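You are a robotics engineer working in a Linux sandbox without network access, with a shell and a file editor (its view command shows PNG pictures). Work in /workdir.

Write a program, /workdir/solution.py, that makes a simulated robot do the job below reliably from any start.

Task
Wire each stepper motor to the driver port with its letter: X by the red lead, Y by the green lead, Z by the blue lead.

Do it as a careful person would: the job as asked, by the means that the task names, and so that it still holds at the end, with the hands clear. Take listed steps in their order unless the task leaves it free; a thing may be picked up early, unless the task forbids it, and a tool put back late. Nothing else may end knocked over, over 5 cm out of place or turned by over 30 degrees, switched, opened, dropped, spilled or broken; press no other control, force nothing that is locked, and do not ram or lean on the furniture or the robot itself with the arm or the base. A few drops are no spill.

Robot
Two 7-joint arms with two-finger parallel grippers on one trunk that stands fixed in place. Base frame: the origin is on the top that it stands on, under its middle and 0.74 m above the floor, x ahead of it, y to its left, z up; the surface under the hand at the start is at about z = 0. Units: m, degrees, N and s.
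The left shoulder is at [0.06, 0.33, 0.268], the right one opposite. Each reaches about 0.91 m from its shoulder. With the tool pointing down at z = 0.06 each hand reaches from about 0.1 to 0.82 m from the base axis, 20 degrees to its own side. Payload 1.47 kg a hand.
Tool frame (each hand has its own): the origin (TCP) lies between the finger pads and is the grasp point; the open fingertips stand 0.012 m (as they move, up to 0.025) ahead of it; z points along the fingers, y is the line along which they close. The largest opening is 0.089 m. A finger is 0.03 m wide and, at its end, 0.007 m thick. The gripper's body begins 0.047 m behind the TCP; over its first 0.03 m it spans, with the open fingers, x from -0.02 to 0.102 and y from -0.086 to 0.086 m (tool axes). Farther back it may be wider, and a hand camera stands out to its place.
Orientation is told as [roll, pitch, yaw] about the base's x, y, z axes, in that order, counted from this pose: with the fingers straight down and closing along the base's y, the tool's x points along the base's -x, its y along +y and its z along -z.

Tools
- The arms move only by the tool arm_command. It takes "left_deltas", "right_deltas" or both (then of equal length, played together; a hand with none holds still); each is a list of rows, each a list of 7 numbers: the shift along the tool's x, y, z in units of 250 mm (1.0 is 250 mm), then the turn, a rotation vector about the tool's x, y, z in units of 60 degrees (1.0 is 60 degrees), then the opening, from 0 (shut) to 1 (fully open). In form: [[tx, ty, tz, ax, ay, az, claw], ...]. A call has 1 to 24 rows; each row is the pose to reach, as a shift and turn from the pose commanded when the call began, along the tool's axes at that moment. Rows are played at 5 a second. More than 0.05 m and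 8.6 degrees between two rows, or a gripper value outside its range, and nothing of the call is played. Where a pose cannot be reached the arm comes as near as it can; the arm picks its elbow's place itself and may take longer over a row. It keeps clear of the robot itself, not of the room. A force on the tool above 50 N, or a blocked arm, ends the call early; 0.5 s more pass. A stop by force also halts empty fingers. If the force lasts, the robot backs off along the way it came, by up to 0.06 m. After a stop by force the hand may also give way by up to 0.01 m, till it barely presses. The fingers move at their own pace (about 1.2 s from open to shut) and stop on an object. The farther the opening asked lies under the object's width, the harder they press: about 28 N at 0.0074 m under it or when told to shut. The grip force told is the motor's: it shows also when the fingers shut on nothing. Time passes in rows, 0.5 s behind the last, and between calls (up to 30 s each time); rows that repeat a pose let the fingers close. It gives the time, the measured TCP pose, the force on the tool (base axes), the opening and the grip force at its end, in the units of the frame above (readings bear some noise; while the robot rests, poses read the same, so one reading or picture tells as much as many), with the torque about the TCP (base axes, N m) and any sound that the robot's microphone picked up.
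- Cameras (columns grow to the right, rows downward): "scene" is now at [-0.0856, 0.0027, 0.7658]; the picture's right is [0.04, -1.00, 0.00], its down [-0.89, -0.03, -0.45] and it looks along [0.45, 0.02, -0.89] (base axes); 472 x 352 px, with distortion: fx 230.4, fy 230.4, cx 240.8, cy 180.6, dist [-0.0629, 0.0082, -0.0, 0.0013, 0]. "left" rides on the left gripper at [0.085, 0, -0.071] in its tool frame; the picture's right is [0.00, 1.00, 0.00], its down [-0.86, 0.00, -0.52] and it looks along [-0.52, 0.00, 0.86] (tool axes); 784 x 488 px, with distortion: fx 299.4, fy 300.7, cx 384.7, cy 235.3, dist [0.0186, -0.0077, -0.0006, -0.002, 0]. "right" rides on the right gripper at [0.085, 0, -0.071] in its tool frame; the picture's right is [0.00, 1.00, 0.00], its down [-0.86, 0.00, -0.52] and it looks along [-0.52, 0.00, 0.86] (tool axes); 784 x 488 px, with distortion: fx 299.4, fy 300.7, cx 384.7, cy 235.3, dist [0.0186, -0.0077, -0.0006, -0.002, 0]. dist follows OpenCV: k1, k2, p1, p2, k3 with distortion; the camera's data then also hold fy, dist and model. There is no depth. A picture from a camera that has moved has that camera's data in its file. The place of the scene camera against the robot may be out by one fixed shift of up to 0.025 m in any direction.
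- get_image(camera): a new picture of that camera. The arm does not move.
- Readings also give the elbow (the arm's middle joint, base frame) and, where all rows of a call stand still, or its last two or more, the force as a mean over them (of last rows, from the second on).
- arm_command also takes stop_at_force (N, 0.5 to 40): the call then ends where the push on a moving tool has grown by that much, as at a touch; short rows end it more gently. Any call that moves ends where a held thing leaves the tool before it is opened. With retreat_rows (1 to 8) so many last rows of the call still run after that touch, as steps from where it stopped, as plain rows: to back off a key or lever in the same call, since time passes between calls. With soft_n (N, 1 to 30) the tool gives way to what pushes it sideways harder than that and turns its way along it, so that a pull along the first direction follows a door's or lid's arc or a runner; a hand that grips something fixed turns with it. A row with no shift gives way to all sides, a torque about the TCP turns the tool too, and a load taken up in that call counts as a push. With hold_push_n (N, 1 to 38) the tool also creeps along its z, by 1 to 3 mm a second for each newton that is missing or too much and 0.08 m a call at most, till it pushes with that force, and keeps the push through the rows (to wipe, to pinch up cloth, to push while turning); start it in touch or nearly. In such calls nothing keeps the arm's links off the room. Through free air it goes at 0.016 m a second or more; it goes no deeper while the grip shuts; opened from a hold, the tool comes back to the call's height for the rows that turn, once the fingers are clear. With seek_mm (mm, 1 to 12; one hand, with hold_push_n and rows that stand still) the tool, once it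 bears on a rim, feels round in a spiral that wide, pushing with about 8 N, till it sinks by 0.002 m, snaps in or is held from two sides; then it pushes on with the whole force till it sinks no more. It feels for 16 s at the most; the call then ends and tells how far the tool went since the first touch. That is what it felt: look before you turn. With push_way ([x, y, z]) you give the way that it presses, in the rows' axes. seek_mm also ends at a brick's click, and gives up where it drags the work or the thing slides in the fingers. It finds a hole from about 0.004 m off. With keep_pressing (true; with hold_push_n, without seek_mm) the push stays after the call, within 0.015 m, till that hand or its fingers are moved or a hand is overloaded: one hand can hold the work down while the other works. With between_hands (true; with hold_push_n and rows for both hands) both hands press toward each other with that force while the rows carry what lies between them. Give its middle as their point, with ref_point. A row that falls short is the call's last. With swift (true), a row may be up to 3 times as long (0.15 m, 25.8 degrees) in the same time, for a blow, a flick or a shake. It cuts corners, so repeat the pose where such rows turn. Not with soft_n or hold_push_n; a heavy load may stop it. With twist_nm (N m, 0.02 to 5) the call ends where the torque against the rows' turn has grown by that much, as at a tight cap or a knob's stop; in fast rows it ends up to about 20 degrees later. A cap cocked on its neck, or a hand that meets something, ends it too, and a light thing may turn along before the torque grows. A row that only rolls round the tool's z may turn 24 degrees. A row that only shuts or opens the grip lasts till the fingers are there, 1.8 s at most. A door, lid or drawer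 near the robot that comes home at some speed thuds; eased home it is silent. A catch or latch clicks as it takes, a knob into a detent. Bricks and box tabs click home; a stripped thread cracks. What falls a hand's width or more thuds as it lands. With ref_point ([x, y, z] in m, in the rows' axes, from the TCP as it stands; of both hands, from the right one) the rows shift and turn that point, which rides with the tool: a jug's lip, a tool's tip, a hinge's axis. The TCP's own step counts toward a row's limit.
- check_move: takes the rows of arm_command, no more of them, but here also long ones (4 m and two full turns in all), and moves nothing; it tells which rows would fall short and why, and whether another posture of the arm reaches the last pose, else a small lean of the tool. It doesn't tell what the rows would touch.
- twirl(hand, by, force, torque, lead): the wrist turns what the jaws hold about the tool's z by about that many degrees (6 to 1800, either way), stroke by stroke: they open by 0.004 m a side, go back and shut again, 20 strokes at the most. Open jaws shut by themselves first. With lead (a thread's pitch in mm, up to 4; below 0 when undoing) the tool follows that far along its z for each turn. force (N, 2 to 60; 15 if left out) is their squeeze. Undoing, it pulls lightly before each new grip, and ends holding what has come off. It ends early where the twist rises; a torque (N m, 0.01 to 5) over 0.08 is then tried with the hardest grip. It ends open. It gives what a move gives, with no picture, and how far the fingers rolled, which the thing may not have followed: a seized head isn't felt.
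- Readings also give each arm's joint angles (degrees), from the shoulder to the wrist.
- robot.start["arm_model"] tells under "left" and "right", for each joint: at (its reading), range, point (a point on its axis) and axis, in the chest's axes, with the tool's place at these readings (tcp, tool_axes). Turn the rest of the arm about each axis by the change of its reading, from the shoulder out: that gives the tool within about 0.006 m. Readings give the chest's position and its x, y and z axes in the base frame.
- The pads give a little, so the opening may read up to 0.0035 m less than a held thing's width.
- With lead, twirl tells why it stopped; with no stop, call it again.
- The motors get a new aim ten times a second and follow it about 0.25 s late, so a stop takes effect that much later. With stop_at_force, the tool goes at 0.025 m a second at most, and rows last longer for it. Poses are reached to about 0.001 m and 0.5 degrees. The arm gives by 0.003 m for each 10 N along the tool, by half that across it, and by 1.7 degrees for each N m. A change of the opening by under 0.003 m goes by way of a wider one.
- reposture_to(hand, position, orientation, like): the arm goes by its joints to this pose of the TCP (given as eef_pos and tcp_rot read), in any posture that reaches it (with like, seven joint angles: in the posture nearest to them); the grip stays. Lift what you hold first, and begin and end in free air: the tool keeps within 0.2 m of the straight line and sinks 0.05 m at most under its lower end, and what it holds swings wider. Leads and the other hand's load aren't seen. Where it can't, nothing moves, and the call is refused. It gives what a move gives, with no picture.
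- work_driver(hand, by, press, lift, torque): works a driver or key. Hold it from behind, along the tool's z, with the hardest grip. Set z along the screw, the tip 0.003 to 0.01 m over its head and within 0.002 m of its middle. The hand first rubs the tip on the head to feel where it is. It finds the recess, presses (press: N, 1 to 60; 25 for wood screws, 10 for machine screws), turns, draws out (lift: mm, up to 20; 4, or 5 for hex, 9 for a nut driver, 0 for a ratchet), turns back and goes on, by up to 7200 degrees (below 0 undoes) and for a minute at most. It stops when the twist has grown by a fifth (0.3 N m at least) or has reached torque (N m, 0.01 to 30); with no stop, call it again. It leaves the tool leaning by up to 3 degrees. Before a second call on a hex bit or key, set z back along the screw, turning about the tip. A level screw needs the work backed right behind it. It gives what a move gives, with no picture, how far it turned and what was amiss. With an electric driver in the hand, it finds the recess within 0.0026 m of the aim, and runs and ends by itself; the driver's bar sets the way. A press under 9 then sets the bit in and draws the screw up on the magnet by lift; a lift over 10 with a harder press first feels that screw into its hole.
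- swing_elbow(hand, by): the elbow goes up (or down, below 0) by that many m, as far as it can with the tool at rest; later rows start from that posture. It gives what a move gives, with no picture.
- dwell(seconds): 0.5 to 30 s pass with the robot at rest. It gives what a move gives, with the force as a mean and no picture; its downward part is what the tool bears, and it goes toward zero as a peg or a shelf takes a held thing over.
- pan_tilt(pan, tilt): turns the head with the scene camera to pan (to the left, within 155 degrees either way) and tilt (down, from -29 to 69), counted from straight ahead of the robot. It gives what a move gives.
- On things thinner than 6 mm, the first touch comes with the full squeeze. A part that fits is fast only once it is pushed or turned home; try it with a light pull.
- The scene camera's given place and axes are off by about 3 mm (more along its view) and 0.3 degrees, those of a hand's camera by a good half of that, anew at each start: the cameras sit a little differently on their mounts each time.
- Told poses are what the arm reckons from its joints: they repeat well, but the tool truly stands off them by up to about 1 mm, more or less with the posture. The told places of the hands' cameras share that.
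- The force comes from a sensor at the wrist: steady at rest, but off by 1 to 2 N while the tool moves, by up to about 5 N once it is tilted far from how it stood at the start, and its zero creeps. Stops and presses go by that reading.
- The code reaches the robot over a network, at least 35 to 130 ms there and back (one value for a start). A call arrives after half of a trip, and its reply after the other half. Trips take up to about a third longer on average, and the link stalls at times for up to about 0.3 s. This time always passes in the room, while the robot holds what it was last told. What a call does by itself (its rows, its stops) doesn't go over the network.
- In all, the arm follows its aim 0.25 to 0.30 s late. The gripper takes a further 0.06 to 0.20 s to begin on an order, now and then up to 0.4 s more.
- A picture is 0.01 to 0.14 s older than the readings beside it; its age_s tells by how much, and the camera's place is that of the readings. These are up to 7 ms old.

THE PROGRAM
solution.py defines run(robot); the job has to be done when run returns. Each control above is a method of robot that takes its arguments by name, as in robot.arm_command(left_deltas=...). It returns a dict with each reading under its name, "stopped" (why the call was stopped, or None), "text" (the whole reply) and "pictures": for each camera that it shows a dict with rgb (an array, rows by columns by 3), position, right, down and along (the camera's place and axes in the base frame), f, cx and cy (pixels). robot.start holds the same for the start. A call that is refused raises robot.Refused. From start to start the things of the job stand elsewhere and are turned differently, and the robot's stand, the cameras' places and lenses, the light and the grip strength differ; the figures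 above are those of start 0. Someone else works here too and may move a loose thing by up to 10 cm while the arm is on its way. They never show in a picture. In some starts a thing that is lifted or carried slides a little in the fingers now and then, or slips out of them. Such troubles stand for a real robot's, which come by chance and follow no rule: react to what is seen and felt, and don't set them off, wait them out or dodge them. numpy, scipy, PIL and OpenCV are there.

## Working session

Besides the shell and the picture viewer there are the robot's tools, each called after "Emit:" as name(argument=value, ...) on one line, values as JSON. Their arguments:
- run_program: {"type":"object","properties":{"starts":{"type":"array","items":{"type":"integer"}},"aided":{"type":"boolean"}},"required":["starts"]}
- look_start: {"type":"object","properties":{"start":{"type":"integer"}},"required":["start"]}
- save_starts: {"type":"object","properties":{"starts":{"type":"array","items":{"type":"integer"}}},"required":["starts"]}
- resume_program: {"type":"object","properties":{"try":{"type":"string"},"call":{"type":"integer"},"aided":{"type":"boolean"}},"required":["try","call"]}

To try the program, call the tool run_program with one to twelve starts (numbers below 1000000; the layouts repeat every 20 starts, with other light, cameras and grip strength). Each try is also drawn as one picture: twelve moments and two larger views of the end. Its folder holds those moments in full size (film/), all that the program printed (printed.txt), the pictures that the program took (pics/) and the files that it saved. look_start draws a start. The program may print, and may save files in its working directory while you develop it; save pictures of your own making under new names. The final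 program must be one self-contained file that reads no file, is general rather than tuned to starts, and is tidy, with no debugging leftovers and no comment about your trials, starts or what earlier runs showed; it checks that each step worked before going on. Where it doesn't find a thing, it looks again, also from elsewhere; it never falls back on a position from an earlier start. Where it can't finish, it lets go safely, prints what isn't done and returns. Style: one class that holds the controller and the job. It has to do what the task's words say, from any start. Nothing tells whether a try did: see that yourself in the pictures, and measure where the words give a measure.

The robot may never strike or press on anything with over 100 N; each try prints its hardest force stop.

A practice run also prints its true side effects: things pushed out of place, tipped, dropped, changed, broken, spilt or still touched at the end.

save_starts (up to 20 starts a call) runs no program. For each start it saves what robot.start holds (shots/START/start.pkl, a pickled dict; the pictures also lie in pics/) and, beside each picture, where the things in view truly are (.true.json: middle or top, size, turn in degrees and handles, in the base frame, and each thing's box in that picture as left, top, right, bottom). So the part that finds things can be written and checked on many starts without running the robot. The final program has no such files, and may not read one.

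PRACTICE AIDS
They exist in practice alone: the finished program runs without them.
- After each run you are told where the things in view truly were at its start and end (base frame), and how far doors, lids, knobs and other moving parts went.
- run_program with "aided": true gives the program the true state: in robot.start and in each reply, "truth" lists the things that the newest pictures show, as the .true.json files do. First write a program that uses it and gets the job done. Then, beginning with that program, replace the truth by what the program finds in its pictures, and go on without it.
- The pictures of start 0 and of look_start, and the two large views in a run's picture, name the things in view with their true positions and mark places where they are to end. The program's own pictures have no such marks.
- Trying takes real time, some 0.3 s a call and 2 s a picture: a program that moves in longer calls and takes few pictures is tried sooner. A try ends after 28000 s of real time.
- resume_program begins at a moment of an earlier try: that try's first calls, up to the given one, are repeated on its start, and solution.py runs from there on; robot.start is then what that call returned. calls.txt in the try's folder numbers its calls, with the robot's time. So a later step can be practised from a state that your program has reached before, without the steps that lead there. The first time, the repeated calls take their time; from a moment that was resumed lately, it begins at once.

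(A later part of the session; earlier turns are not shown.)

```bash
cd /workdir; cat dev/vision.py; cat dev/arm.py; cat dev/debug.py; cat dev/build.sh dev/lg.sh dev/lib.py dev/pk.py
```

```text
import contextlib
import itertools
import math
from collections import Counter
from types import SimpleNamespace

import cv2
import numpy as np
from scipy.ndimage import map_coordinates
from scipy.optimize import least_squares
from scipy.spatial.transform import Rotation

UP = np.array([0.0, 0.0, 1.0])
DOWNWARD = np.diag([-1.0, 1.0, -1.0])


def unit(v):
    return v / np.linalg.norm(v, axis=-1, keepdims=True)


def turn(vector):
    return cv2.Rodrigues(np.asarray(vector, float))[0]


def tool_axes(yaw, pitch=0.0, roll=0.0):
    return Rotation.from_euler("xyz", [roll, pitch, yaw], degrees=True).as_matrix() @ DOWNWARD


def make_view(picture, shift=0.0):
    u, _, vt = np.linalg.svd(np.array([picture["right"], picture["down"], picture["along"]]).T)
    lens = np.array([[picture["f"], 0, picture["cx"]], [0, picture.get("fy", picture["f"]), picture["cy"]], [0, 0, 1]])
    rgb = np.asarray(picture["rgb"], np.float32)
    return SimpleNamespace(rgb=rgb, grey=rgb.mean(axis=2), at=np.array(picture["position"]) + shift, axes=u @ vt,
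                           lens=lens, dist=np.array(picture.get("dist", [0.0] * 5), float), masks={})


def project(view, points):
    local = (np.asarray(points, float) - view.at) @ view.axes
    depth = np.maximum(local[..., 2], 1e-3)
    x, y = np.clip(local[..., 0] / depth, -1.8, 1.8), np.clip(local[..., 1] / depth, -1.3, 1.3)
    k1, k2, p1, p2, k3 = view.dist
    r2 = x * x + y * y
    gain = 1 + r2 * (k1 + r2 * (k2 + r2 * k3))
    u = x * gain + 2 * p1 * x * y + p2 * (r2 + 2 * x * x)
    v = y * gain + p1 * (r2 + 2 * y * y) + 2 * p2 * x * y
    return np.stack([view.lens[0, 0] * u + view.lens[0, 2], view.lens[1, 1] * v + view.lens[1, 2]], axis=-1)


def sample(image, pixels, outside=0.0):
    return map_coordinates(image, [pixels[..., 1], pixels[..., 0]], order=1, cval=outside)


STROKES = {
    "X": [[(-5.3, -2.2), (5.3, 2.2)], [(-5.3, 2.2), (5.3, -2.2)]],
    "Y": [[(-5.3, -2.2), (1.0, 0.0), (-5.3, 2.2)], [(1.0, 0.0), (5.3, 0.0)]],
    "Z": [[(-5.3, -1.8), (-5.3, 1.9), (5.3, -1.9), (5.3, 1.9)]],
    "E": [[(-5.3, 1.8), (-5.3, -1.6), (5.3, -1.6), (5.3, 1.8)], [(0.0, -1.6), (0.0, 1.2)]],
}
BOXES = {
    "motor": SimpleNamespace(letters="XYZ", pitch=0.126, top=0.0385, label=0.0153, setback=0.023),
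    "driver": SimpleNamespace(letters="XYZE", pitch=0.042, top=0.0345, label=0.0165, setback=0.0294),
}


def level(yaw):
    """The level unit vectors ahead and to the left for a yaw in degrees."""
    c, s = np.cos(np.radians(yaw)), np.sin(np.radians(yaw))
    return np.array([c, s, 0.0]), np.array([-s, c, 0.0])


def top_view(view, centre, yaw, half, cell):
    """The picture redrawn on the level plane through centre, and the place of each of its cells."""
    ahead, left = level(yaw)
    rows, columns = (np.arange(-round(h / cell), round(h / cell) + 1) * cell for h in half)
    places = centre + rows[:, None, None] * ahead + columns[None, :, None] * left
    pixels = project(view, places).astype(np.float32)
    return cv2.remap(view.rgb, pixels[..., 0], pixels[..., 1], cv2.INTER_LINEAR), places


def label_pattern(letter, size, cell, yaw=0.0):
    """A light square with a dark letter on a dark ground, as a top view shows it."""
    fine, count = 8, 2 * round(0.0105 / cell) + 1
    canvas = np.zeros((count * fine, count * fine), np.uint8)
    spin = turn([0, 0, np.radians(yaw)])[:2, :2]

    def pixels(points):
        return np.int32(np.round((np.array(points) @ spin.T * size / 16.5 / cell * fine + (count * fine - 1) / 2)[:, ::-1]))

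    cv2.fillPoly(canvas, [pixels([(-8.25, -8.25), (-8.25, 8.25), (8.25, 8.25), (8.25, -8.25)])], 255)
    cv2.polylines(canvas, [pixels(s) for s in STROKES[letter]], False, 0, round(0.13 * size / cell * fine))
    small = cv2.resize(canvas.astype(np.float32), (count, count), interpolation=cv2.INTER_AREA)
    return cv2.GaussianBlur(small, (0, 0), 0.0005 / cell)


def likeness(image, pattern):
    return np.pad(cv2.matchTemplate(image, pattern, cv2.TM_CCOEFF_NORMED), [(size // 2,) * 2 for size in pattern.shape])


def find_label(view, box, place, yaw, reach=0.005):
    """The label within reach of place: its middle, how well it matches, and how like each letter it is."""
    cell = 0.0005
    image, places = top_view(view, place, yaw, (reach + 0.011,) * 2, cell)
    red = np.ascontiguousarray(image[..., 0])
    patterns = {letter: label_pattern(letter, box.label, cell) for letter in box.letters}
    score = np.max([likeness(red, pattern) for pattern in patterns.values()], axis=0)
    i, j = np.unravel_index(np.argmax(score), score.shape)
    if score[i, j] <= 0:
        return SimpleNamespace(place=place, score=0.0, letters=dict.fromkeys(box.letters, 0.0))
    shift = [(c - a) / (2 * (2 * b - a - c) + 1e-9) for a, b, c in (score[i - 1:i + 2, j], score[i, j - 1:j + 2])]
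    letters = {letter: float(likeness(red, pattern[8:-8, 11:-11])[i - 1:i + 2, j - 1:j + 2].max())
               for letter, pattern in patterns.items()}
    return SimpleNamespace(place=places[i, j] + cell * np.dot(shift, level(yaw)), score=float(score[i, j]), letters=letters)


def find_row(view, box):
    """The row of labels on the rig or on the driver: its yaw and the place of each letter, or None."""
    cell, count = 0.001, len(box.letters)
    image, places = top_view(view, np.array([0.27, 0.06, box.top]), 0.0, (0.21, 0.33), cell)
    red = image[..., 0] + np.random.default_rng(0).normal(0, 1, image.shape[:2]).astype(np.float32)
    slots = (np.arange(count) - (count - 1) / 2) * box.pitch
    best = (0.0,)
    for coarse in range(-27, 28, 9):
        score = np.max([likeness(red, label_pattern(c, box.label, cell, coarse)) for c in box.letters], axis=0)
        score = cv2.dilate(np.maximum(score, 0) ** 2, np.ones((3, 3)))
        for yaw in np.arange(coarse - 4.0, coarse + 5.0):
            steps = np.round(slots[:, None] * level(yaw)[1][:2] / cell).astype(int)
            total = sum(np.roll(score, -step, axis=(0, 1)) for step in steps)
            if total.max() > best[0]:
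                best = (total.max(), yaw, places[np.unravel_index(np.argmax(total), total.shape)])
    if len(best) == 1:
        return None
    _, yaw, middle = best
    labels = [find_label(view, box, middle + slot * level(yaw)[1], yaw) for slot in slots]
    scores = np.array([label.score for label in labels])
    readings = sorted((sum(label.letters[c] for label, c in zip(labels, order)), order)
                      for order in itertools.permutations(box.letters))
    if np.sum(scores > 0.72) < count - 1 or readings[-1][0] - readings[-2][0] < 0.04:
        return None
    along, middle = np.polyfit(slots, [label.place for label in labels], 1, w=np.maximum(scores - 0.65, 1e-3))
    if abs(np.linalg.norm(along) - 1) > 0.03:
        return None
    return SimpleNamespace(yaw=np.degrees(np.arctan2(-along[0], along[1])), middle=middle, score=scores.mean(),
                           labels={c: middle + slot * along for c, slot in zip(readings[-1][1], slots)})


def finger_outline(gap):
    """Points on the outline of the open fingers in the tool frame, and beside each a point just outside."""
    edges = [((0.015, 0.0032, 0.011), (0.015, 0.006, 0.011), (0, 0, 1)),
             ((0.011, 0.0, 0.0109), (-0.009, 0.0, 0.0109), (0, -1, 1)),
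             ((-0.0144, 0.0, 0.008), (-0.0144, 0.0, -0.008), (-1, -1, 0)),
             ((0.015, 0.0077, 0.0105), (0.015, 0.0077, 0.001), (1, 1, 0))]
    ends = np.array([[a, b] for a, b, _ in edges]) + [0, gap / 2, 0]
    outward = np.array([o for *_, o in edges], float)
    return np.concatenate([ends, ends * [1, -1, 1]]), np.concatenate([outward, outward * [1, -1, 1]])


def camera_shift(picture, place, axes, gap):
    """How far the hand's camera truly sits off its told place, in tool axes, judged by the open fingers."""
    view = make_view(picture)
    image = cv2.GaussianBlur(view.grey, (0, 0), 0.6)
    ends, outward = finger_outline(gap)
    points = np.linspace(ends[:, 0], ends[:, 1], 8, axis=1)

    def pixels(local, shift):
        return project(view, place + (local - shift) @ axes.T)

    tangent = unit(pixels(ends[:, 1], 0) - pixels(ends[:, 0], 0))
    normal = tangent[:, ::-1] * [1, -1]
    normal *= np.sign(np.sum(normal * (pixels(ends[:, 0] + 1e-3 * outward, 0) - pixels(ends[:, 0], 0)), axis=1))[:, None]
    shift = np.zeros(3)
    for reach in (14.0, 5.0, 2.5):
        steps = np.arange(-reach - 1, reach + 1.01, 0.1)
        start = pixels(points, shift)
        profile = sample(image, start[:, :, None] + steps[:, None] * normal[:, None, None]).mean(axis=1)
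        rise = profile[:, 20:] - profile[:, :-20]
        if reach > 3:
            rise /= profile[:, :-20] + 20
        offset = steps[10:-10][np.argmax(rise, axis=1)]

        def misfit(trial):
            return np.einsum("epi,ei->e", pixels(points, trial) - start, normal) / 8 - offset

        fit = least_squares(misfit, shift, loss="soft_l1", f_scale=0.5, x_scale=1e-3)
        shift = fit.x
    return shift, fit.fun


def block(back, front, wide, high):
    return np.array(list(itertools.product((back, front), (-wide / 2, wide / 2), (-high / 2, high / 2))))


def sleeve(*rings):
    around = np.linspace(0, 2 * np.pi, 8, endpoint=False)
    return np.array([[at, radius * np.cos(a), radius * np.sin(a)] for at, radius in rings for a in around])


# A plug's frame lies in the front face of its body: x toward the metal tip, y across its wide side.
BODY = block(-0.023, 0.0, 0.0146, 0.0126)
TIP = block(0.0, 0.0135, 0.012, 0.008)
RELIEF = sleeve((-0.023, 0.0056), (-0.034, 0.0031))
CORD = sleeve((-0.034, 0.0025), (-0.046, 0.0025))


def plug_axes(way, facing):
    """The axes of a plug that points along way and turns its broad face toward facing."""
    across = unit(np.cross(facing, way))
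    return np.column_stack([way, across, np.cross(way, across)])


def colour_mask(view, colour):
    """For each pixel, from 0 to 1, how surely it shows the lead of that colour."""
    if colour not in view.masks:
        red, green, blue = cv2.GaussianBlur(view.rgb, (0, 0), 0.6).transpose(2, 0, 1)
        excess = {"red": 0.45 * np.minimum(red - 2 * green + blue, red - blue),
                  "green": green - np.maximum(red, blue),
                  "blue": blue - green - 0.5 * np.abs(green - red)}[colour]
        view.masks[colour] = np.clip((excess / (red + green + blue + 12) - 0.035) / 0.06, 0, 1)
    return view.masks[colour]


def outline_distance(corners, pixels):
    """The signed distance of pixels from the convex outline of the corners, below 0 inside."""
    hull = corners[cv2.convexHull(corners.astype(np.float32), returnPoints=False)[:, 0]]
    normals = unit(np.roll(hull, -1, axis=0) - hull + 1e-9)[:, ::-1] * [1, -1]
    return np.max(normals @ pixels.T - np.sum(normals * hull, axis=1)[:, None], axis=0)


def plug_distance(view, place, axes, pixels):
    body, relief, cord, tip = (outline_distance(project(view, place + part @ axes.T), pixels)
                               for part in (BODY, RELIEF, CORD, TIP))
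    if (view.at - place) @ axes[:, 0] > 0:
        body = np.maximum(body, -tip)
    return np.min([body, relief, cord], axis=0)


def fit_plug(views, colour, place, axes, margin=7):
    """Shifts and turns a plug till its outline matches the colour in all views."""
    windows = []
    for view in views:
        corners = project(view, place + np.vstack([BODY, RELIEF[:8]]) @ axes.T)
        region = np.zeros(view.grey.shape, np.uint8)
        cv2.fillConvexPoly(region, cv2.convexHull(np.int32(corners)), 1)
        rows, columns = np.nonzero(cv2.dilate(region, np.ones((2 * margin + 1,) * 2, np.uint8)))
        windows.append((view, np.column_stack([columns, rows]).astype(float), colour_mask(view, colour)[rows, columns]))
    middle = place - 0.0115 * axes[:, 0]

    def pose(change):
        turned = axes @ turn(change[3:6] / 10)
        return middle + change[:3] / 1000 + 0.0115 * turned[:, 0], turned

    def misfit(change, blur):
        swell, offsets = change[6], change[7:].reshape(-1, 2)
        return np.concatenate([np.clip(0.5 - (plug_distance(view, *pose(change), pixels + offset) - swell) / blur, 0, 1) - seen
                               for (view, pixels, seen), offset in zip(windows, offsets)]
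                              + [0.01 * change[:6], [3 * swell], 1.5 * offsets.ravel()])

    change = np.full(7 + 2 * len(views), 0.1)
    for blur in (4.0, 2.0):
        fit = least_squares(misfit, change, args=(blur,), method="lm", max_nfev=12 * len(change), ftol=1e-3)
        change = fit.x
    place, axes = pose(change)
    return SimpleNamespace(place=place, axes=axes, misfit=2 * fit.cost / (1 + sum(seen.sum() for *_, seen in windows)))


def held_plug_shift(view, colour, place, axes):
    """How far a held plug's back face shows beyond its expected place, toward the fingertips; None if it doesn't show."""
    steps = np.arange(-0.02, 0.016, 0.0001)
    lines = [[(-0.023, side, -0.0056 - step) for step in steps] for side in (-0.0055, 0.0055)]
    seen = sample(colour_mask(view, colour), project(view, place + np.array(lines) @ axes.T)).min(axis=0)
    edge = np.convolve(seen, np.repeat([-1 / 60, 0, 1 / 60], [60, 1, 60]), "same")
    return steps[np.argmax(edge)] if edge.max() > 0.7 else None


def thick_spots(views, colour, low, high):
    """Places between the corners low and high at which the lead is as thick as a plug in all views."""
    depths = [cv2.distanceTransform(np.uint8(colour_mask(v, colour) > 0.5), cv2.DIST_L2, 5) for v in views]
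    first = views[0]
    rows, columns = np.nonzero((depths[0] >= 2.5) & (depths[0] >= cv2.dilate(depths[0], np.ones((3, 3))) - 0.5))
    if not len(rows):
        return []
    pixels = np.column_stack([columns, rows]).astype(float)[::1 + len(rows) // 1500]
    flat = cv2.undistortPoints(pixels[:, None], first.lens, first.dist)[:, 0]
    rays = np.column_stack([flat, np.ones(len(flat))]) @ first.axes.T
    points = (first.at + rays[:, None] * np.arange(0.08, 0.6, 0.002)[:, None]).reshape(-1, 3)
    points = points[np.all((points > low) & (points < high), axis=1)]
    radii = np.array([sample(d, project(v, points)) * ((points - v.at) @ v.axes[:, 2]) / v.lens[0, 0]
                      for v, d in zip(views, depths)])
    radius = np.where(radii.max(axis=0) < 0.014, radii.min(axis=0), 0)
    spots = []
    while len(spots) < 5 and radius.max(initial=0) > 0.0046:
        near = np.linalg.norm(points - points[np.argmax(radius)], axis=1) < 0.022
        spots.append(points[near & (radius > 0.85 * radius.max())].mean(axis=0))
        radius[near] = 0
    return spots


def find_plugs(views, colour, low, high, limit=0.12):
    """The poses of the plugs of that colour between the corners low and high, the best match first."""
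    ways = unit(np.random.default_rng(0).normal(size=(1500, 3)))
    steps = np.array([-22, -18, -10, -7, 7, 10, 14, 18, 22, 26, 30]) / 1000
    plugs = []
    for spot in thick_spots(views, colour, low, high):
        points = spot - ways[:, None] * steps[:, None]
        seen = np.mean([sample(colour_mask(v, colour), project(v, points)) for v in views], axis=0)
        score = seen @ np.where(steps < -0.015, -1.0, 1.0)
        guesses = []
        for _ in range(3):
            near = ways @ ways[np.argmax(score)] > 0.6
            way = unit(ways[near & (score > score.max() - 0.15)].mean(axis=0))
            guesses.append(fit_plug(views, colour, spot + 0.0115 * way, plug_axes(way, UP + [0.01, 0, 0])))
            score[near] = -9
            if guesses[-1].misfit < 0.05:
                break
        rough = min(guesses, key=lambda plug: plug.misfit)
        fits = [fit_plug(views, colour, rough.place, rough.axes @ turn([roll, 0, 0]), 4) for roll in np.radians([0, 45, 90, 135])]
        plugs.append(min(fits, key=lambda plug: plug.misfit))
    plugs.sort(key=lambda plug: plug.misfit)
    return [(plug.place, plug.axes) for i, plug in enumerate(plugs)
            if plug.misfit < limit and all(np.linalg.norm(plug.place - better.place) > 0.026 for better in plugs[:i])]


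# Degrees by which an elbow is kept outward from its highest place: clear of the cords and of things on the desk.
SWIVEL = 45


def between(start, end, step=0.04, angle=8.0, least=1):
    """Evenly spaced poses on the straight way from one pose to another, without the first."""
    spin = cv2.Rodrigues(start[1].T @ end[1])[0][:, 0]
    count = max(least, math.ceil(np.linalg.norm(end[0] - start[0]) / step), math.ceil(np.degrees(np.linalg.norm(spin)) / angle))
    return [(start[0] + (end[0] - start[0]) * k / count, start[1] @ turn(spin * k / count)) for k in range(1, count + 1)]


def make_arm(model, side, chest, chest_axes):
    return SimpleNamespace(side=side, at=np.array(model["at"]), limits=np.array(model["range"]).T,
                           points=chest + np.array(model["point"]) @ chest_axes, axes=unit(np.array(model["axis"]) @ chest_axes),
                           tcp=chest + np.array(model["tcp"]) @ chest_axes, tool=(np.array(model["tool_axes"]) @ chest_axes).T)


def arm_frames(arm, joints):
    """The tool's place and axes, and a point and the direction of each joint's axis."""
    spin, shift, points, axes = np.eye(3), np.zeros(3), [], []
    for point, axis, change in zip(arm.points, arm.axes, np.radians(joints - arm.at)):
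        points.append(spin @ point + shift)
        axes.append(spin @ axis)
        spin = spin @ turn(axis * change)
        shift = points[-1] - spin @ point
    return spin @ arm.tcp + shift, spin @ arm.tool, np.array(points), np.array(axes)


def elbow_swivel(arm, points):
    """The elbow's angle about the line from shoulder to wrist, and the way in which it moves as that grows."""
    line, elbow = unit(points[5] - points[0]), points[3] - points[0]
    outward = unit(np.cross(UP, line)) * arm.side
    return np.degrees(np.arctan2(elbow @ outward, elbow @ np.cross(line, outward) * arm.side)), np.cross(elbow, line) * arm.side


def solve_arm(arm, pose, joints, swivel=SWIVEL, rounds=8):
    """Joint angles near the given ones that bring the tool to the pose and the elbow to that swivel, or None."""
    for _ in range(rounds):
        place, tool, points, axes = arm_frames(arm, joints)
        angle, swing = elbow_swivel(arm, points)
        error = np.concatenate([pose[0] - place, 0.3 * cv2.Rodrigues(pose[1] @ tool.T)[0][:, 0],
                                [np.radians(swivel - angle) * np.linalg.norm(swing)]])
        if np.linalg.norm(error) < 0.002:
            return joints
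        jacobian = np.vstack([np.cross(axes, place - points).T, 0.3 * axes.T,
                              np.cross(axes, points[3] - points) @ unit(swing) * (np.arange(7) < 3)])
        change = jacobian.T @ np.linalg.solve(jacobian @ jacobian.T + 1e-4 * np.eye(7), error)
        joints = joints + np.degrees(change) * min(1.0, 0.4 / np.abs(change).max())
    return None


def posture(arm, pose, swivel=SWIVEL):
    """The joint angles in which the arm works at that pose, or None."""
    offset = pose[0] - arm.points[0]
    bearing = np.degrees(np.arctan2(offset[1], offset[0])) * arm.axes[0, 2]
    joints = solve_arm(arm, pose, np.array([bearing - 70, 45, 70, 110, 0, 80, 0]), swivel, 40)
    return None if joints is None else (joints + 180) % 360 - 180


def comfort(arm, joints):
    """Degrees to spare before a joint's end, an upright upper arm, a stretched arm or a straight wrist."""
    return min(*(joints - arm.limits[0]), *(arm.limits[1] - joints), joints[1], joints[3] - 30, joints[5] - 10)


def follow(arm, joints, way):
    """The least that the arm has to spare as it goes along the way from these joint angles."""
    spare = math.inf
    for pose in [way[0]] + [pose for leg in itertools.pairwise(way) for pose in between(*leg, 0.07, 20.0)]:
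        joints = joints if joints is None else solve_arm(arm, pose, joints)
        if joints is None or (spare := min(spare, comfort(arm, joints))) <= 0:
            return 0.0
    return spare


def spare_along(arm, way):
    return follow(arm, posture(arm, way[0]), way)


import pickle, traceback, sys, time
np.set_printoptions(precision=1, suppress=True, linewidth=250)


class Spy:
    def __init__(self, robot):
        self._r = robot; self.start = robot.start; self.Refused = robot.Refused
        self.f = open("log.txt", "w"); self.n = 0; self.calls = 0; self.job = None; self.t0 = time.process_time()

    def log(self, *a):
        print(*a, file=self.f, flush=True)

    def where(self):
        names = [f.name for f in traceback.extract_stack() if hasattr(Wiring, f.name) and f.name not in ("run", "command", "move", "look", "__init__", "wire", "step", "take", "look_round")]
        return ">".join(names)

    def __getattr__(self, name):
        def call(**k):
            self.calls += 1
            try:
                r = getattr(self._r, name)(**k)
            except Exception as e:
                self.log(self.calls, self.where(), name, "REFUSED", e); raise
            head = f"{self.calls} {self.where()}"
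            if name == "check_move":
                if "every row" not in r["text"]:
                    self.log(head, "CHECK", r["text"][:260])
            elif name == "get_image":
                self.n += 1; j = self.job
                keep = dict(r, state={a: b for a, b in j.state.items() if a not in ("pictures", "arm_model")}, shift=j.camera_shifts, grips=dict(j.grips), rows={a: vars(b) for a, b in j.rows.items()})
                pickle.dump(keep, open(f"{self.n:03d}_{self.where().split('>')[0]}_{k['camera'][0]}.pkl", "wb"))
                self.log(head, "PIC", self.n, k["camera"])
                if "catch" in self.where() and r.get("truth"):
                    self.log("     true", [(t["centre"], t["yaw"], t["tilt"]) for t in r["truth"] if t["name"] == LEADS[j.letter] + " plug" and t["centre"][2] < 0.3])
                for h in j.grips:
                    p, R = compose(j.pose(h), j.grips[h]); c = p - 0.0047 * R[:, 0]
                    T = [t for t in r.get("truth") or [] if t["name"].endswith("plug") and np.linalg.norm(t["centre"] - c) < 0.03]
                    for t in T:
                        self.log("     held", h, "true-believed(tool mm)", (t["centre"] - c) @ j.pose(h)[1] * 1000, "tilt", t["tilt"], "believed", round(np.degrees(np.arccos(abs(R[2, 0]))), 1))
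            else:
                hands = [h for h in HANDS if h + "_deltas" in k or k.get("hand") == h]
                out = [f"{h[0]} {np.array(r[h + '_eef_pos']) * 1000} {np.int32(np.round(r[h + '_tcp_rot']))} F{np.array(r[h + '_ft_force'])} g{r[h + '_finger_gap'] * 1000:.1f} j{np.int32(r[h + '_joint angles'])} s{elbow_swivel(self.job.arms[h], arm_frames(self.job.arms[h], np.array(r[h + '_joint angles']))[2])[0]:.0f}" for h in hands]
                opts = {a: b for a, b in k.items() if a in ("stop_at_force", "hold_push_n", "seek_mm", "soft_n")}
                self.log(head, "" if name == "arm_command" else name, " | ".join(out), opts or "", (r.get("stopped") or "")[:90], ("HEARD " + str(r["heard"])) if r.get("heard") else "", f"t{r['t']}")
            return r
        return call


def watch(name, show):
    inner = globals()[name]

    def outer(*a, **k):
        r = inner(*a, **k)
        if sys._getframe(1).f_code.co_name not in ("find_plugs", "find_row"):
            SPY.log("    ", name, show(r, *a))
        return r
    globals()[name] = outer


def plug_text(p):
    return f"{p.place * 1000} a{p.axes[:, 0] * 100} w{p.axes[:, 1] * 100} m{p.misfit:.3f}"


FITS = []
_fit_plug = fit_plug


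def fit_plug(*a):
    FITS.append(_fit_plug(*a)); return FITS[-1]


def found_text(r, *a):
    t = " | ".join(plug_text(next(f for f in FITS if f.place is p[0])) for p in r) or f"none; best {min([f.misfit for f in FITS], default=9):.3f}"
    FITS.clear(); return t


watch("find_plugs", found_text)
watch("held_plug_shift", lambda r, *a: r and round(r * 1000, 1))
watch("find_row", lambda r, *a: r and f"{''.join(r.labels)} {r.middle * 1000} yaw {r.yaw:.1f} s{r.score:.2f}")
watch("find_label", lambda r, v, b, p, *a: f"{(r.place - p) * 1000} s{r.score:.2f} " + " ".join(f"{c}{s:.2f}" for c, s in r.letters.items()))


def print(*a, file=None, _print=print, **k):
    if file is None and "SPY" in globals():
        SPY.log("!!!!", *a)
    _print(*a, file=file, **k)


def run(robot):
    global SPY
    SPY = Spy(robot)
    SPY.job = job = Wiring(SPY)
    try:
        job.run()
    except Exception:
        SPY.log(traceback.format_exc()); print(traceback.format_exc()[-500:])
    SPY.log("cpu", time.process_time() - SPY.t0)
cd /workdir
if [ "$1" = final ]; then cat dev/vision.py dev/arm.py dev/job.py > solution.py; else cat dev/vision.py dev/arm.py dev/job.py dev/debug.py > solution.py; fi
python3 -m py_compile solution.py
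# compact log view: run [pattern]
sed -E 's/ +/ /g; s/\[ /[/g; s/ \]/]/g; s/the force on the tool changed.*( t[0-9.]+)$/FORCE\1/; s/it sank and bears.*(HEARD.*)$/sank \1/; s/.stop_at_force./saf/; s/.hold_push_n./push/' /workdir/runs/$1/log.txt | grep -E "${2:-.}" | cut -c1-${3:-210}
import pickle,glob,sys,time,json,re
exec(open('dev/vision.py').read()); exec(open('dev/arm.py').read()); exec(open('dev/job.py').read())
np.set_printoptions(precision=1,suppress=True,linewidth=200)
def load(run,n):
    r=pickle.load(open(glob.glob(f'runs/{run}/{n:03d}_*.pkl')[0],'rb'))
    h,p=list(r['pictures'].items())[0]; s=r['state']
    r['poses']={k:(np.array(s[k+'_eef_pos']),tool_axes(*s[k+'_tcp_rot'][::-1])) for k in HANDS}
    v=make_view(p,r['poses'][h][1]@r['shift'][h]); v.r=r; v.hand=h
    return v
def crop(v,place,axes=None,half=45,k=4,mask=None,parts=None):
    c=project(v,place-(0 if axes is None else 0.011*axes[:,0]))
    M=np.array([[k,0,k*(half-c[0])],[0,k,k*(half-c[1])]])
    src=v.rgb[:,:,::-1] if mask is None else np.dstack([colour_mask(v,mask)*255]*3)
    im=np.ascontiguousarray(np.uint8(np.clip(cv2.warpAffine(np.ascontiguousarray(src),M,(2*half*k,)*2,flags=cv2.INTER_CUBIC),0,255)))
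    if axes is not None:
        for part in parts or (BODY,TIP,RELIEF):
            q=(project(v,place+part@axes.T)-c+half)*k
            cv2.polylines(im,[np.int32(cv2.convexHull(q.astype(np.float32))*8)],True,(0,255,255),1,cv2.LINE_AA,3)
    return im
def sheet(ims,cols,out='view/a.png'):
    ims=list(ims)
    while len(ims)%cols: ims.append(ims[0]*0)
    cv2.imwrite(out,np.vstack([np.hstack(ims[i:i+cols]) for i in range(0,len(ims),cols)]))
def tplugs(v,colour): return [t for t in v.r.get('truth') or [] if t['name']==colour+' plug']
import sys,cv2,numpy as np,pickle
out=sys.argv[1]; cols=int(sys.argv[2]); k=float(sys.argv[3]); ims=[]
for f in sys.argv[4:]:
    r=pickle.load(open(f,'rb')); p=list(r['pictures'].values())[0]
    im=np.ascontiguousarray(cv2.resize(p['rgb'],None,fx=k,fy=k,interpolation=cv2.INTER_AREA)[:,:,::-1])
    cv2.putText(im,f[5:-4],(5,15),0,0.5,(0,255,255),1); ims.append(im)
while len(ims)%cols: ims.append(ims[0]*0)
cv2.imwrite(out,np.vstack([np.hstack(ims[i:i+cols]) for i in range(0,len(ims),cols)]))
```

```bash
cd /workdir; ls runs | tail -15; ls runs/019_start103 | head -80; sh dev/lg.sh 019_start103 . 250 | awk '$1>=330 && $1<=385 || $1=="!!!!"' | head -70
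```

```text
018_start109
018_start110
018_start111
019_start100
019_start101
019_start102
019_start103
019_start104
019_start105
019_start106
019_start107
019_start108
019_start109
019_start110
019_start111
001_survey_r.pkl
002_survey_l.pkl
003_pick_l.pkl
004_pick_l.pkl
005_pick_l.pkl
006_catch_r.pkl
007_catch_r.pkl
008_catch_r.pkl
009_catch_r.pkl
010_catch_r.pkl
011_catch_l.pkl
012_catch_l.pkl
013_catch_l.pkl
014_catch_l.pkl
015_catch_l.pkl
016_catch_l.pkl
017_catch_l.pkl
018_catch_l.pkl
019_catch_l.pkl
020_catch_l.pkl
021_insert_r.pkl
022_insert_l.pkl
023_insert_l.pkl
024_insert_r.pkl
025_insert_l.pkl
026_insert_r.pkl
027_survey_r.pkl
028_survey_l.pkl
029_pick_r.pkl
030_pick_r.pkl
031_pick_r.pkl
032_catch_l.pkl
033_catch_l.pkl
034_catch_l.pkl
035_catch_l.pkl
036_catch_l.pkl
037_catch_l.pkl
038_catch_l.pkl
039_catch_l.pkl
040_catch_l.pkl
041_catch_l.pkl
042_catch_r.pkl
043_catch_r.pkl
044_catch_r.pkl
045_catch_r.pkl
046_catch_r.pkl
047_insert_r.pkl
048_insert_l.pkl
049_catch_r.pkl
050_catch_r.pkl
051_catch_r.pkl
052_catch_r.pkl
053_catch_r.pkl
054_catch_r.pkl
055_catch_r.pkl
056_insert_r.pkl
057_insert_l.pkl
058_catch_l.pkl
059_catch_l.pkl
060_catch_l.pkl
061_catch_l.pkl
062_catch_l.pkl
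063_insert_r.pkl
064_insert_l.pkl
065_insert_r.pkl
066_insert_r.pkl
067_insert_l.pkl
068_insert_l.pkl
069_insert_r.pkl
070_insert_l.pkl
071_insert_l.pkl
072_survey_r.pkl
073_survey_l.pkl
074_survey_r.pkl
075_survey_l.pkl
076_survey_r.pkl
077_survey_l.pkl
078_survey_r.pkl
079_survey_l.pkl
080_survey_r.pkl
!!!! Setback: the blue plug is not where it was expected.
!!!! Setback: a plug slipped out of the fingers.
330 let_hang>mind_elbow swing_elbow l [398.9 117.9 493.5] [0 10 80] F[-0.3 0.2 -0.7] g14.8 j[-71 27 124 84 -15 103 -50] s41 t307.7
331 let_hang>open_and_back_off>set_fingers r [430.4 -40.2 260.8] [-1 65 -50] F[-0.2 -0.1 -0.3] g52.6 j[-48 47 78 109 18 74 -105] s48 t309.7
333 let_hang>open_and_back_off r [459.1 -75.3 281.5] [0 65 -50] F[-0.3 -0.3 -0.7] g52.6 j[-49 48 77 101 16 82 -104] s49 t311.1
335 catch>hang l [331.2 99. 492.2] [0 10 130] F[-0.3 -0.1 -0.6] g14.8 j[-91 30 150 98 -16 98 7] s32 t313.2
336 catch>hang>mind_elbow swing_elbow l [331.1 98.9 492.2] [0 10 130] F[-0.4 -0.2 -0.8] g14.8 j[-80 33 145 97 -21 100 12] s41 t314.2
338 catch>travel r [459.9 -179.7 280.] [0 65 -50] F[0.1 -0.1 -0.6] g32.0 j[-61 47 77 101 13 92 -109] s49 t315.7
340 catch r [506.4 -41.8 229.1] [0 65 -50] F[0.3 0. -0.5] g32.0 j[-35 56 69 90 11 80 -104] s52 t317.5
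341 catch PIC 42 right
343 catch r [413.4 -118.3 230.4] [0 65 -50] F[-0.6 0. -0.1] g32.0 j[-62 46 79 116 15 78 -112] s47 t319.4
344 catch PIC 43 right
346 catch r [460.5 -80.2 229.7] [0 65 -50] F[-0.4 0.1 -0.8] g32.0 j[-48 51 73 104 13 78 -108] s50 t321.1
348 catch>present l [294.7 -10.1 492.] [0 10 -180] F[-0.6 0.1 -0.7] g15.2 j[-83 11 150 84 -15 101 64] s10 t323.6
349 catch>present>mind_elbow swing_elbow l [294.8 -9.6 492.2] [0 10 -180] F[-0.1 0. -0.5] g15.2 j[-32 27 122 82 -35 110 80] s43 t325.2
350 catch>present dwell t327.8
352 catch r [397.5 34.1 270.9] [35 14 20] F[-0.1 0.2 -0.2] g32.0 j[-41 45 93 110 -9 65 -143] s50 t330.2
353 catch PIC 44 right
355 catch r [416.4 -72.8 198.8] [35 14 20] F[-0.5 0.3 0.] g32.0 j[-58 49 91 121 -13 64 -153] s53 t331.9
356 catch PIC 45 right
358 catch r [395.6 -4.5 209.2] [34 14 20] F[0.1 -0.2 -0.7] g32.0 j[-48 47 91 120 -12 59 -147] s51 t333.2
359 catch PIC 46 right
361 catch r [378.6 3.2 195.8] [35 14 22] F[-0.3 -0.1 0.4] g32.0 j[-48 48 90 123 -13 56 -147] s51 t337.7
363 catch r [367. 18.4 170.4] [35 14 22] F[-0.9 -0.3 -0.3] g32.0 j[-44 47 87 126 -13 50 -147] s49 t339.2
364 catch>close_on>set_fingers r [366.9 18.4 170.4] [35 14 22] F[0.2 0.2 -0.4] g15.2 j[-44 47 87 126 -13 50 -147] s49 t340.8
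366 catch r [380.6 22.2 182.5] [32 42 -1] F[-0.4 -0.1 -0.3] g15.2 j[-40 50 80 117 1 58 -128] s51 | l [339.1 53.9 482.3] [0 10 135] F[-0.3 0.3 -0.9] g14.8 j[-35 50 135 91 -47 114 39] s79 t342.6
367 catch>mind_elbow swing_elbow l [339.5 53.8 482.1] [0 10 135] F[-0.6 0. -0.6] g14.8 j[-60 33 135 94 -29 100 25] s46 t343.8
369 catch r [392.8 24.8 192.3] [-1 65 -51] F[-1.4 -0.2 -0.5] g15.2 j[-40 52 75 117 16 58 -107] s51 | l [384.6 118.8 472.8] [0 10 90] F[-0.3 0. -0.8] g15.2 j[-52 49 131 91 -36 109 -20] s76 t345.6
370 catch>mind_elbow swing_elbow l [384.6 118.6 472.6] [0 10 90] F[-0.5 0. -0.8] g15.2 j[-74 33 131 93 -19 100 -34] s47 t346.8
372 catch r [414.8 -55.5 250.] [-3 62 -47] F[-3.9 15.6 -0.1] g15.2 j[-48 48 79 108 12 79 -105] s49 | l [399.8 215.8 418.7] [0 40 65] F[3.2 -15.8 -3.2] g15.2 j[-77 67 124 106 -18 96 -60] s89 t348.5
373 catch>mind_elbow swing_elbow l [399.5 215.9 418.6] [0 40 65] F[0. 0.3 -0.7] g15.6 j[-101 37 121 107 9 93 -89] s46 stopped (right hand): the force on the tool passed its limit at 214 N (the readings are fr t350.3
375 catch l [419.4 138.4 249.8] [-1 65 44] F[-0.2 0.1 -0.4] g15.6 j[-60 50 80 109 10 86 -110] s51 t352.5
377 insert>approach r [373.7 -42.4 149.5] [-1 65 -26] F[-0.3 0.2 -0.8] g15.2 j[-32 59 68 103 2 85 -115] s53 | l [374.2 148.3 150.2] [0 65 41] F[-0.2 -0.1 -0.6] g15.6 j[-60 54 73 120 3 79 -118] s51 t354.4
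378 insert>approach PIC 47 right
379 insert>approach PIC 48 left
!!!! Setback: a plug sits badly in the fingers.
381 let_hang r [420.1 -60. 250.9] [1 65 -44] F[-0.5 0.4 -0.5] g14.8 j[-49 49 78 108 15 79 -108] s50 | l [419.4 139.4 250.9] [0 65 44] F[-0.3 0. -0.7] g15.6 j[-60 50 80 109 10 87 -110] s51 t356.6
383 let_hang l [399.4 220.3 419.2] [0 40 65] F[-0.7 0.1 -0.8] g15.6 j[-103 35 121 107 10 94 -90] s45 t358.8
385 let_hang r [429.5 -40.3 259.7] [0 65 -50] F[-0.3 0.1 -0.3] g14.8 j[-49 47 79 110 17 73 -105] s49 | l [399.2 116.8 493.1] [0 10 80] F[-0.3 0.6 -0.6] g15.6 j[-103 13 139 84 0 102 -63] s16 t360.7
!!!! Setback: the green plug is not where it was expected.
!!!! Setback: a plug sits badly in the fingers.
!!!! Setback: the plug did not snap home.
!!!! Setback: no red plug lies free.
!!!! Setback: no red plug lies free.
!!!! Setback: no red plug lies free.
!!!! Setback: no red plug lies free.
!!!! Setback: no red plug lies free.
!!!! Setback: no red plug lies free.
!!!! Setback: no red plug lies free.
!!!! Setback: no red plug lies free.
```

```bash
cd /workdir; ls runs/019_start103 | grep -v pkl; ls runs/019_start103/film; cat runs/019_start103/printed.txt | tail -30; cat runs/019_start103/calls.txt | sed -n 368,376p | cut -c1-300
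```

```text
calls.txt
film
film.png
log.txt
pics
printed.txt
solution.py
00_0s.png
01_26s.png
02_51s.png
03_87s.png
04_112s.png
05_140s.png
06_178s.png
07_222s.png
08_275s.png
09_378s.png
10_467s.png
11_567s.png
Setback: the blue plug is not where it was expected.
Setback: a plug slipped out of the fingers.
Setback: a plug sits badly in the fingers.
Setback: the green plug is not where it was expected.
Setback: a plug sits badly in the fingers.
Setback: the plug did not snap home.
Setback: no red plug lies free.
Setback: no red plug lies free.
Setback: no red plug lies free.
Setback: no red plug lies free.
Setback: no red plug lies free.
Setback: no red plug lies free.
Setback: no red plug lies free.
Setback: no red plug lies free.
368 343.9 s check_move
369 345.6 s arm_command
370 346.8 s swing_elbow
371 346.9 s check_move
372 348.5 s arm_command
373 350.3 s swing_elbow
374 350.3 s check_move
375 352.5 s arm_command
376 352.6 s check_move
```

View /workdir/start0/pics/000_scene.png

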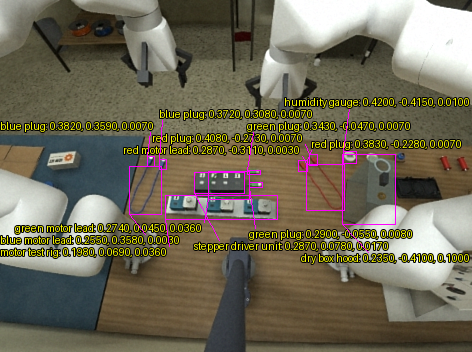

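```bash
cd /workdir; python3 dev/pk.py view/a.png 2 0.9 runs/019_start103/04[2-8]*.pkl runs/019_start103/049*.pkl
```

```text
(no output)
```

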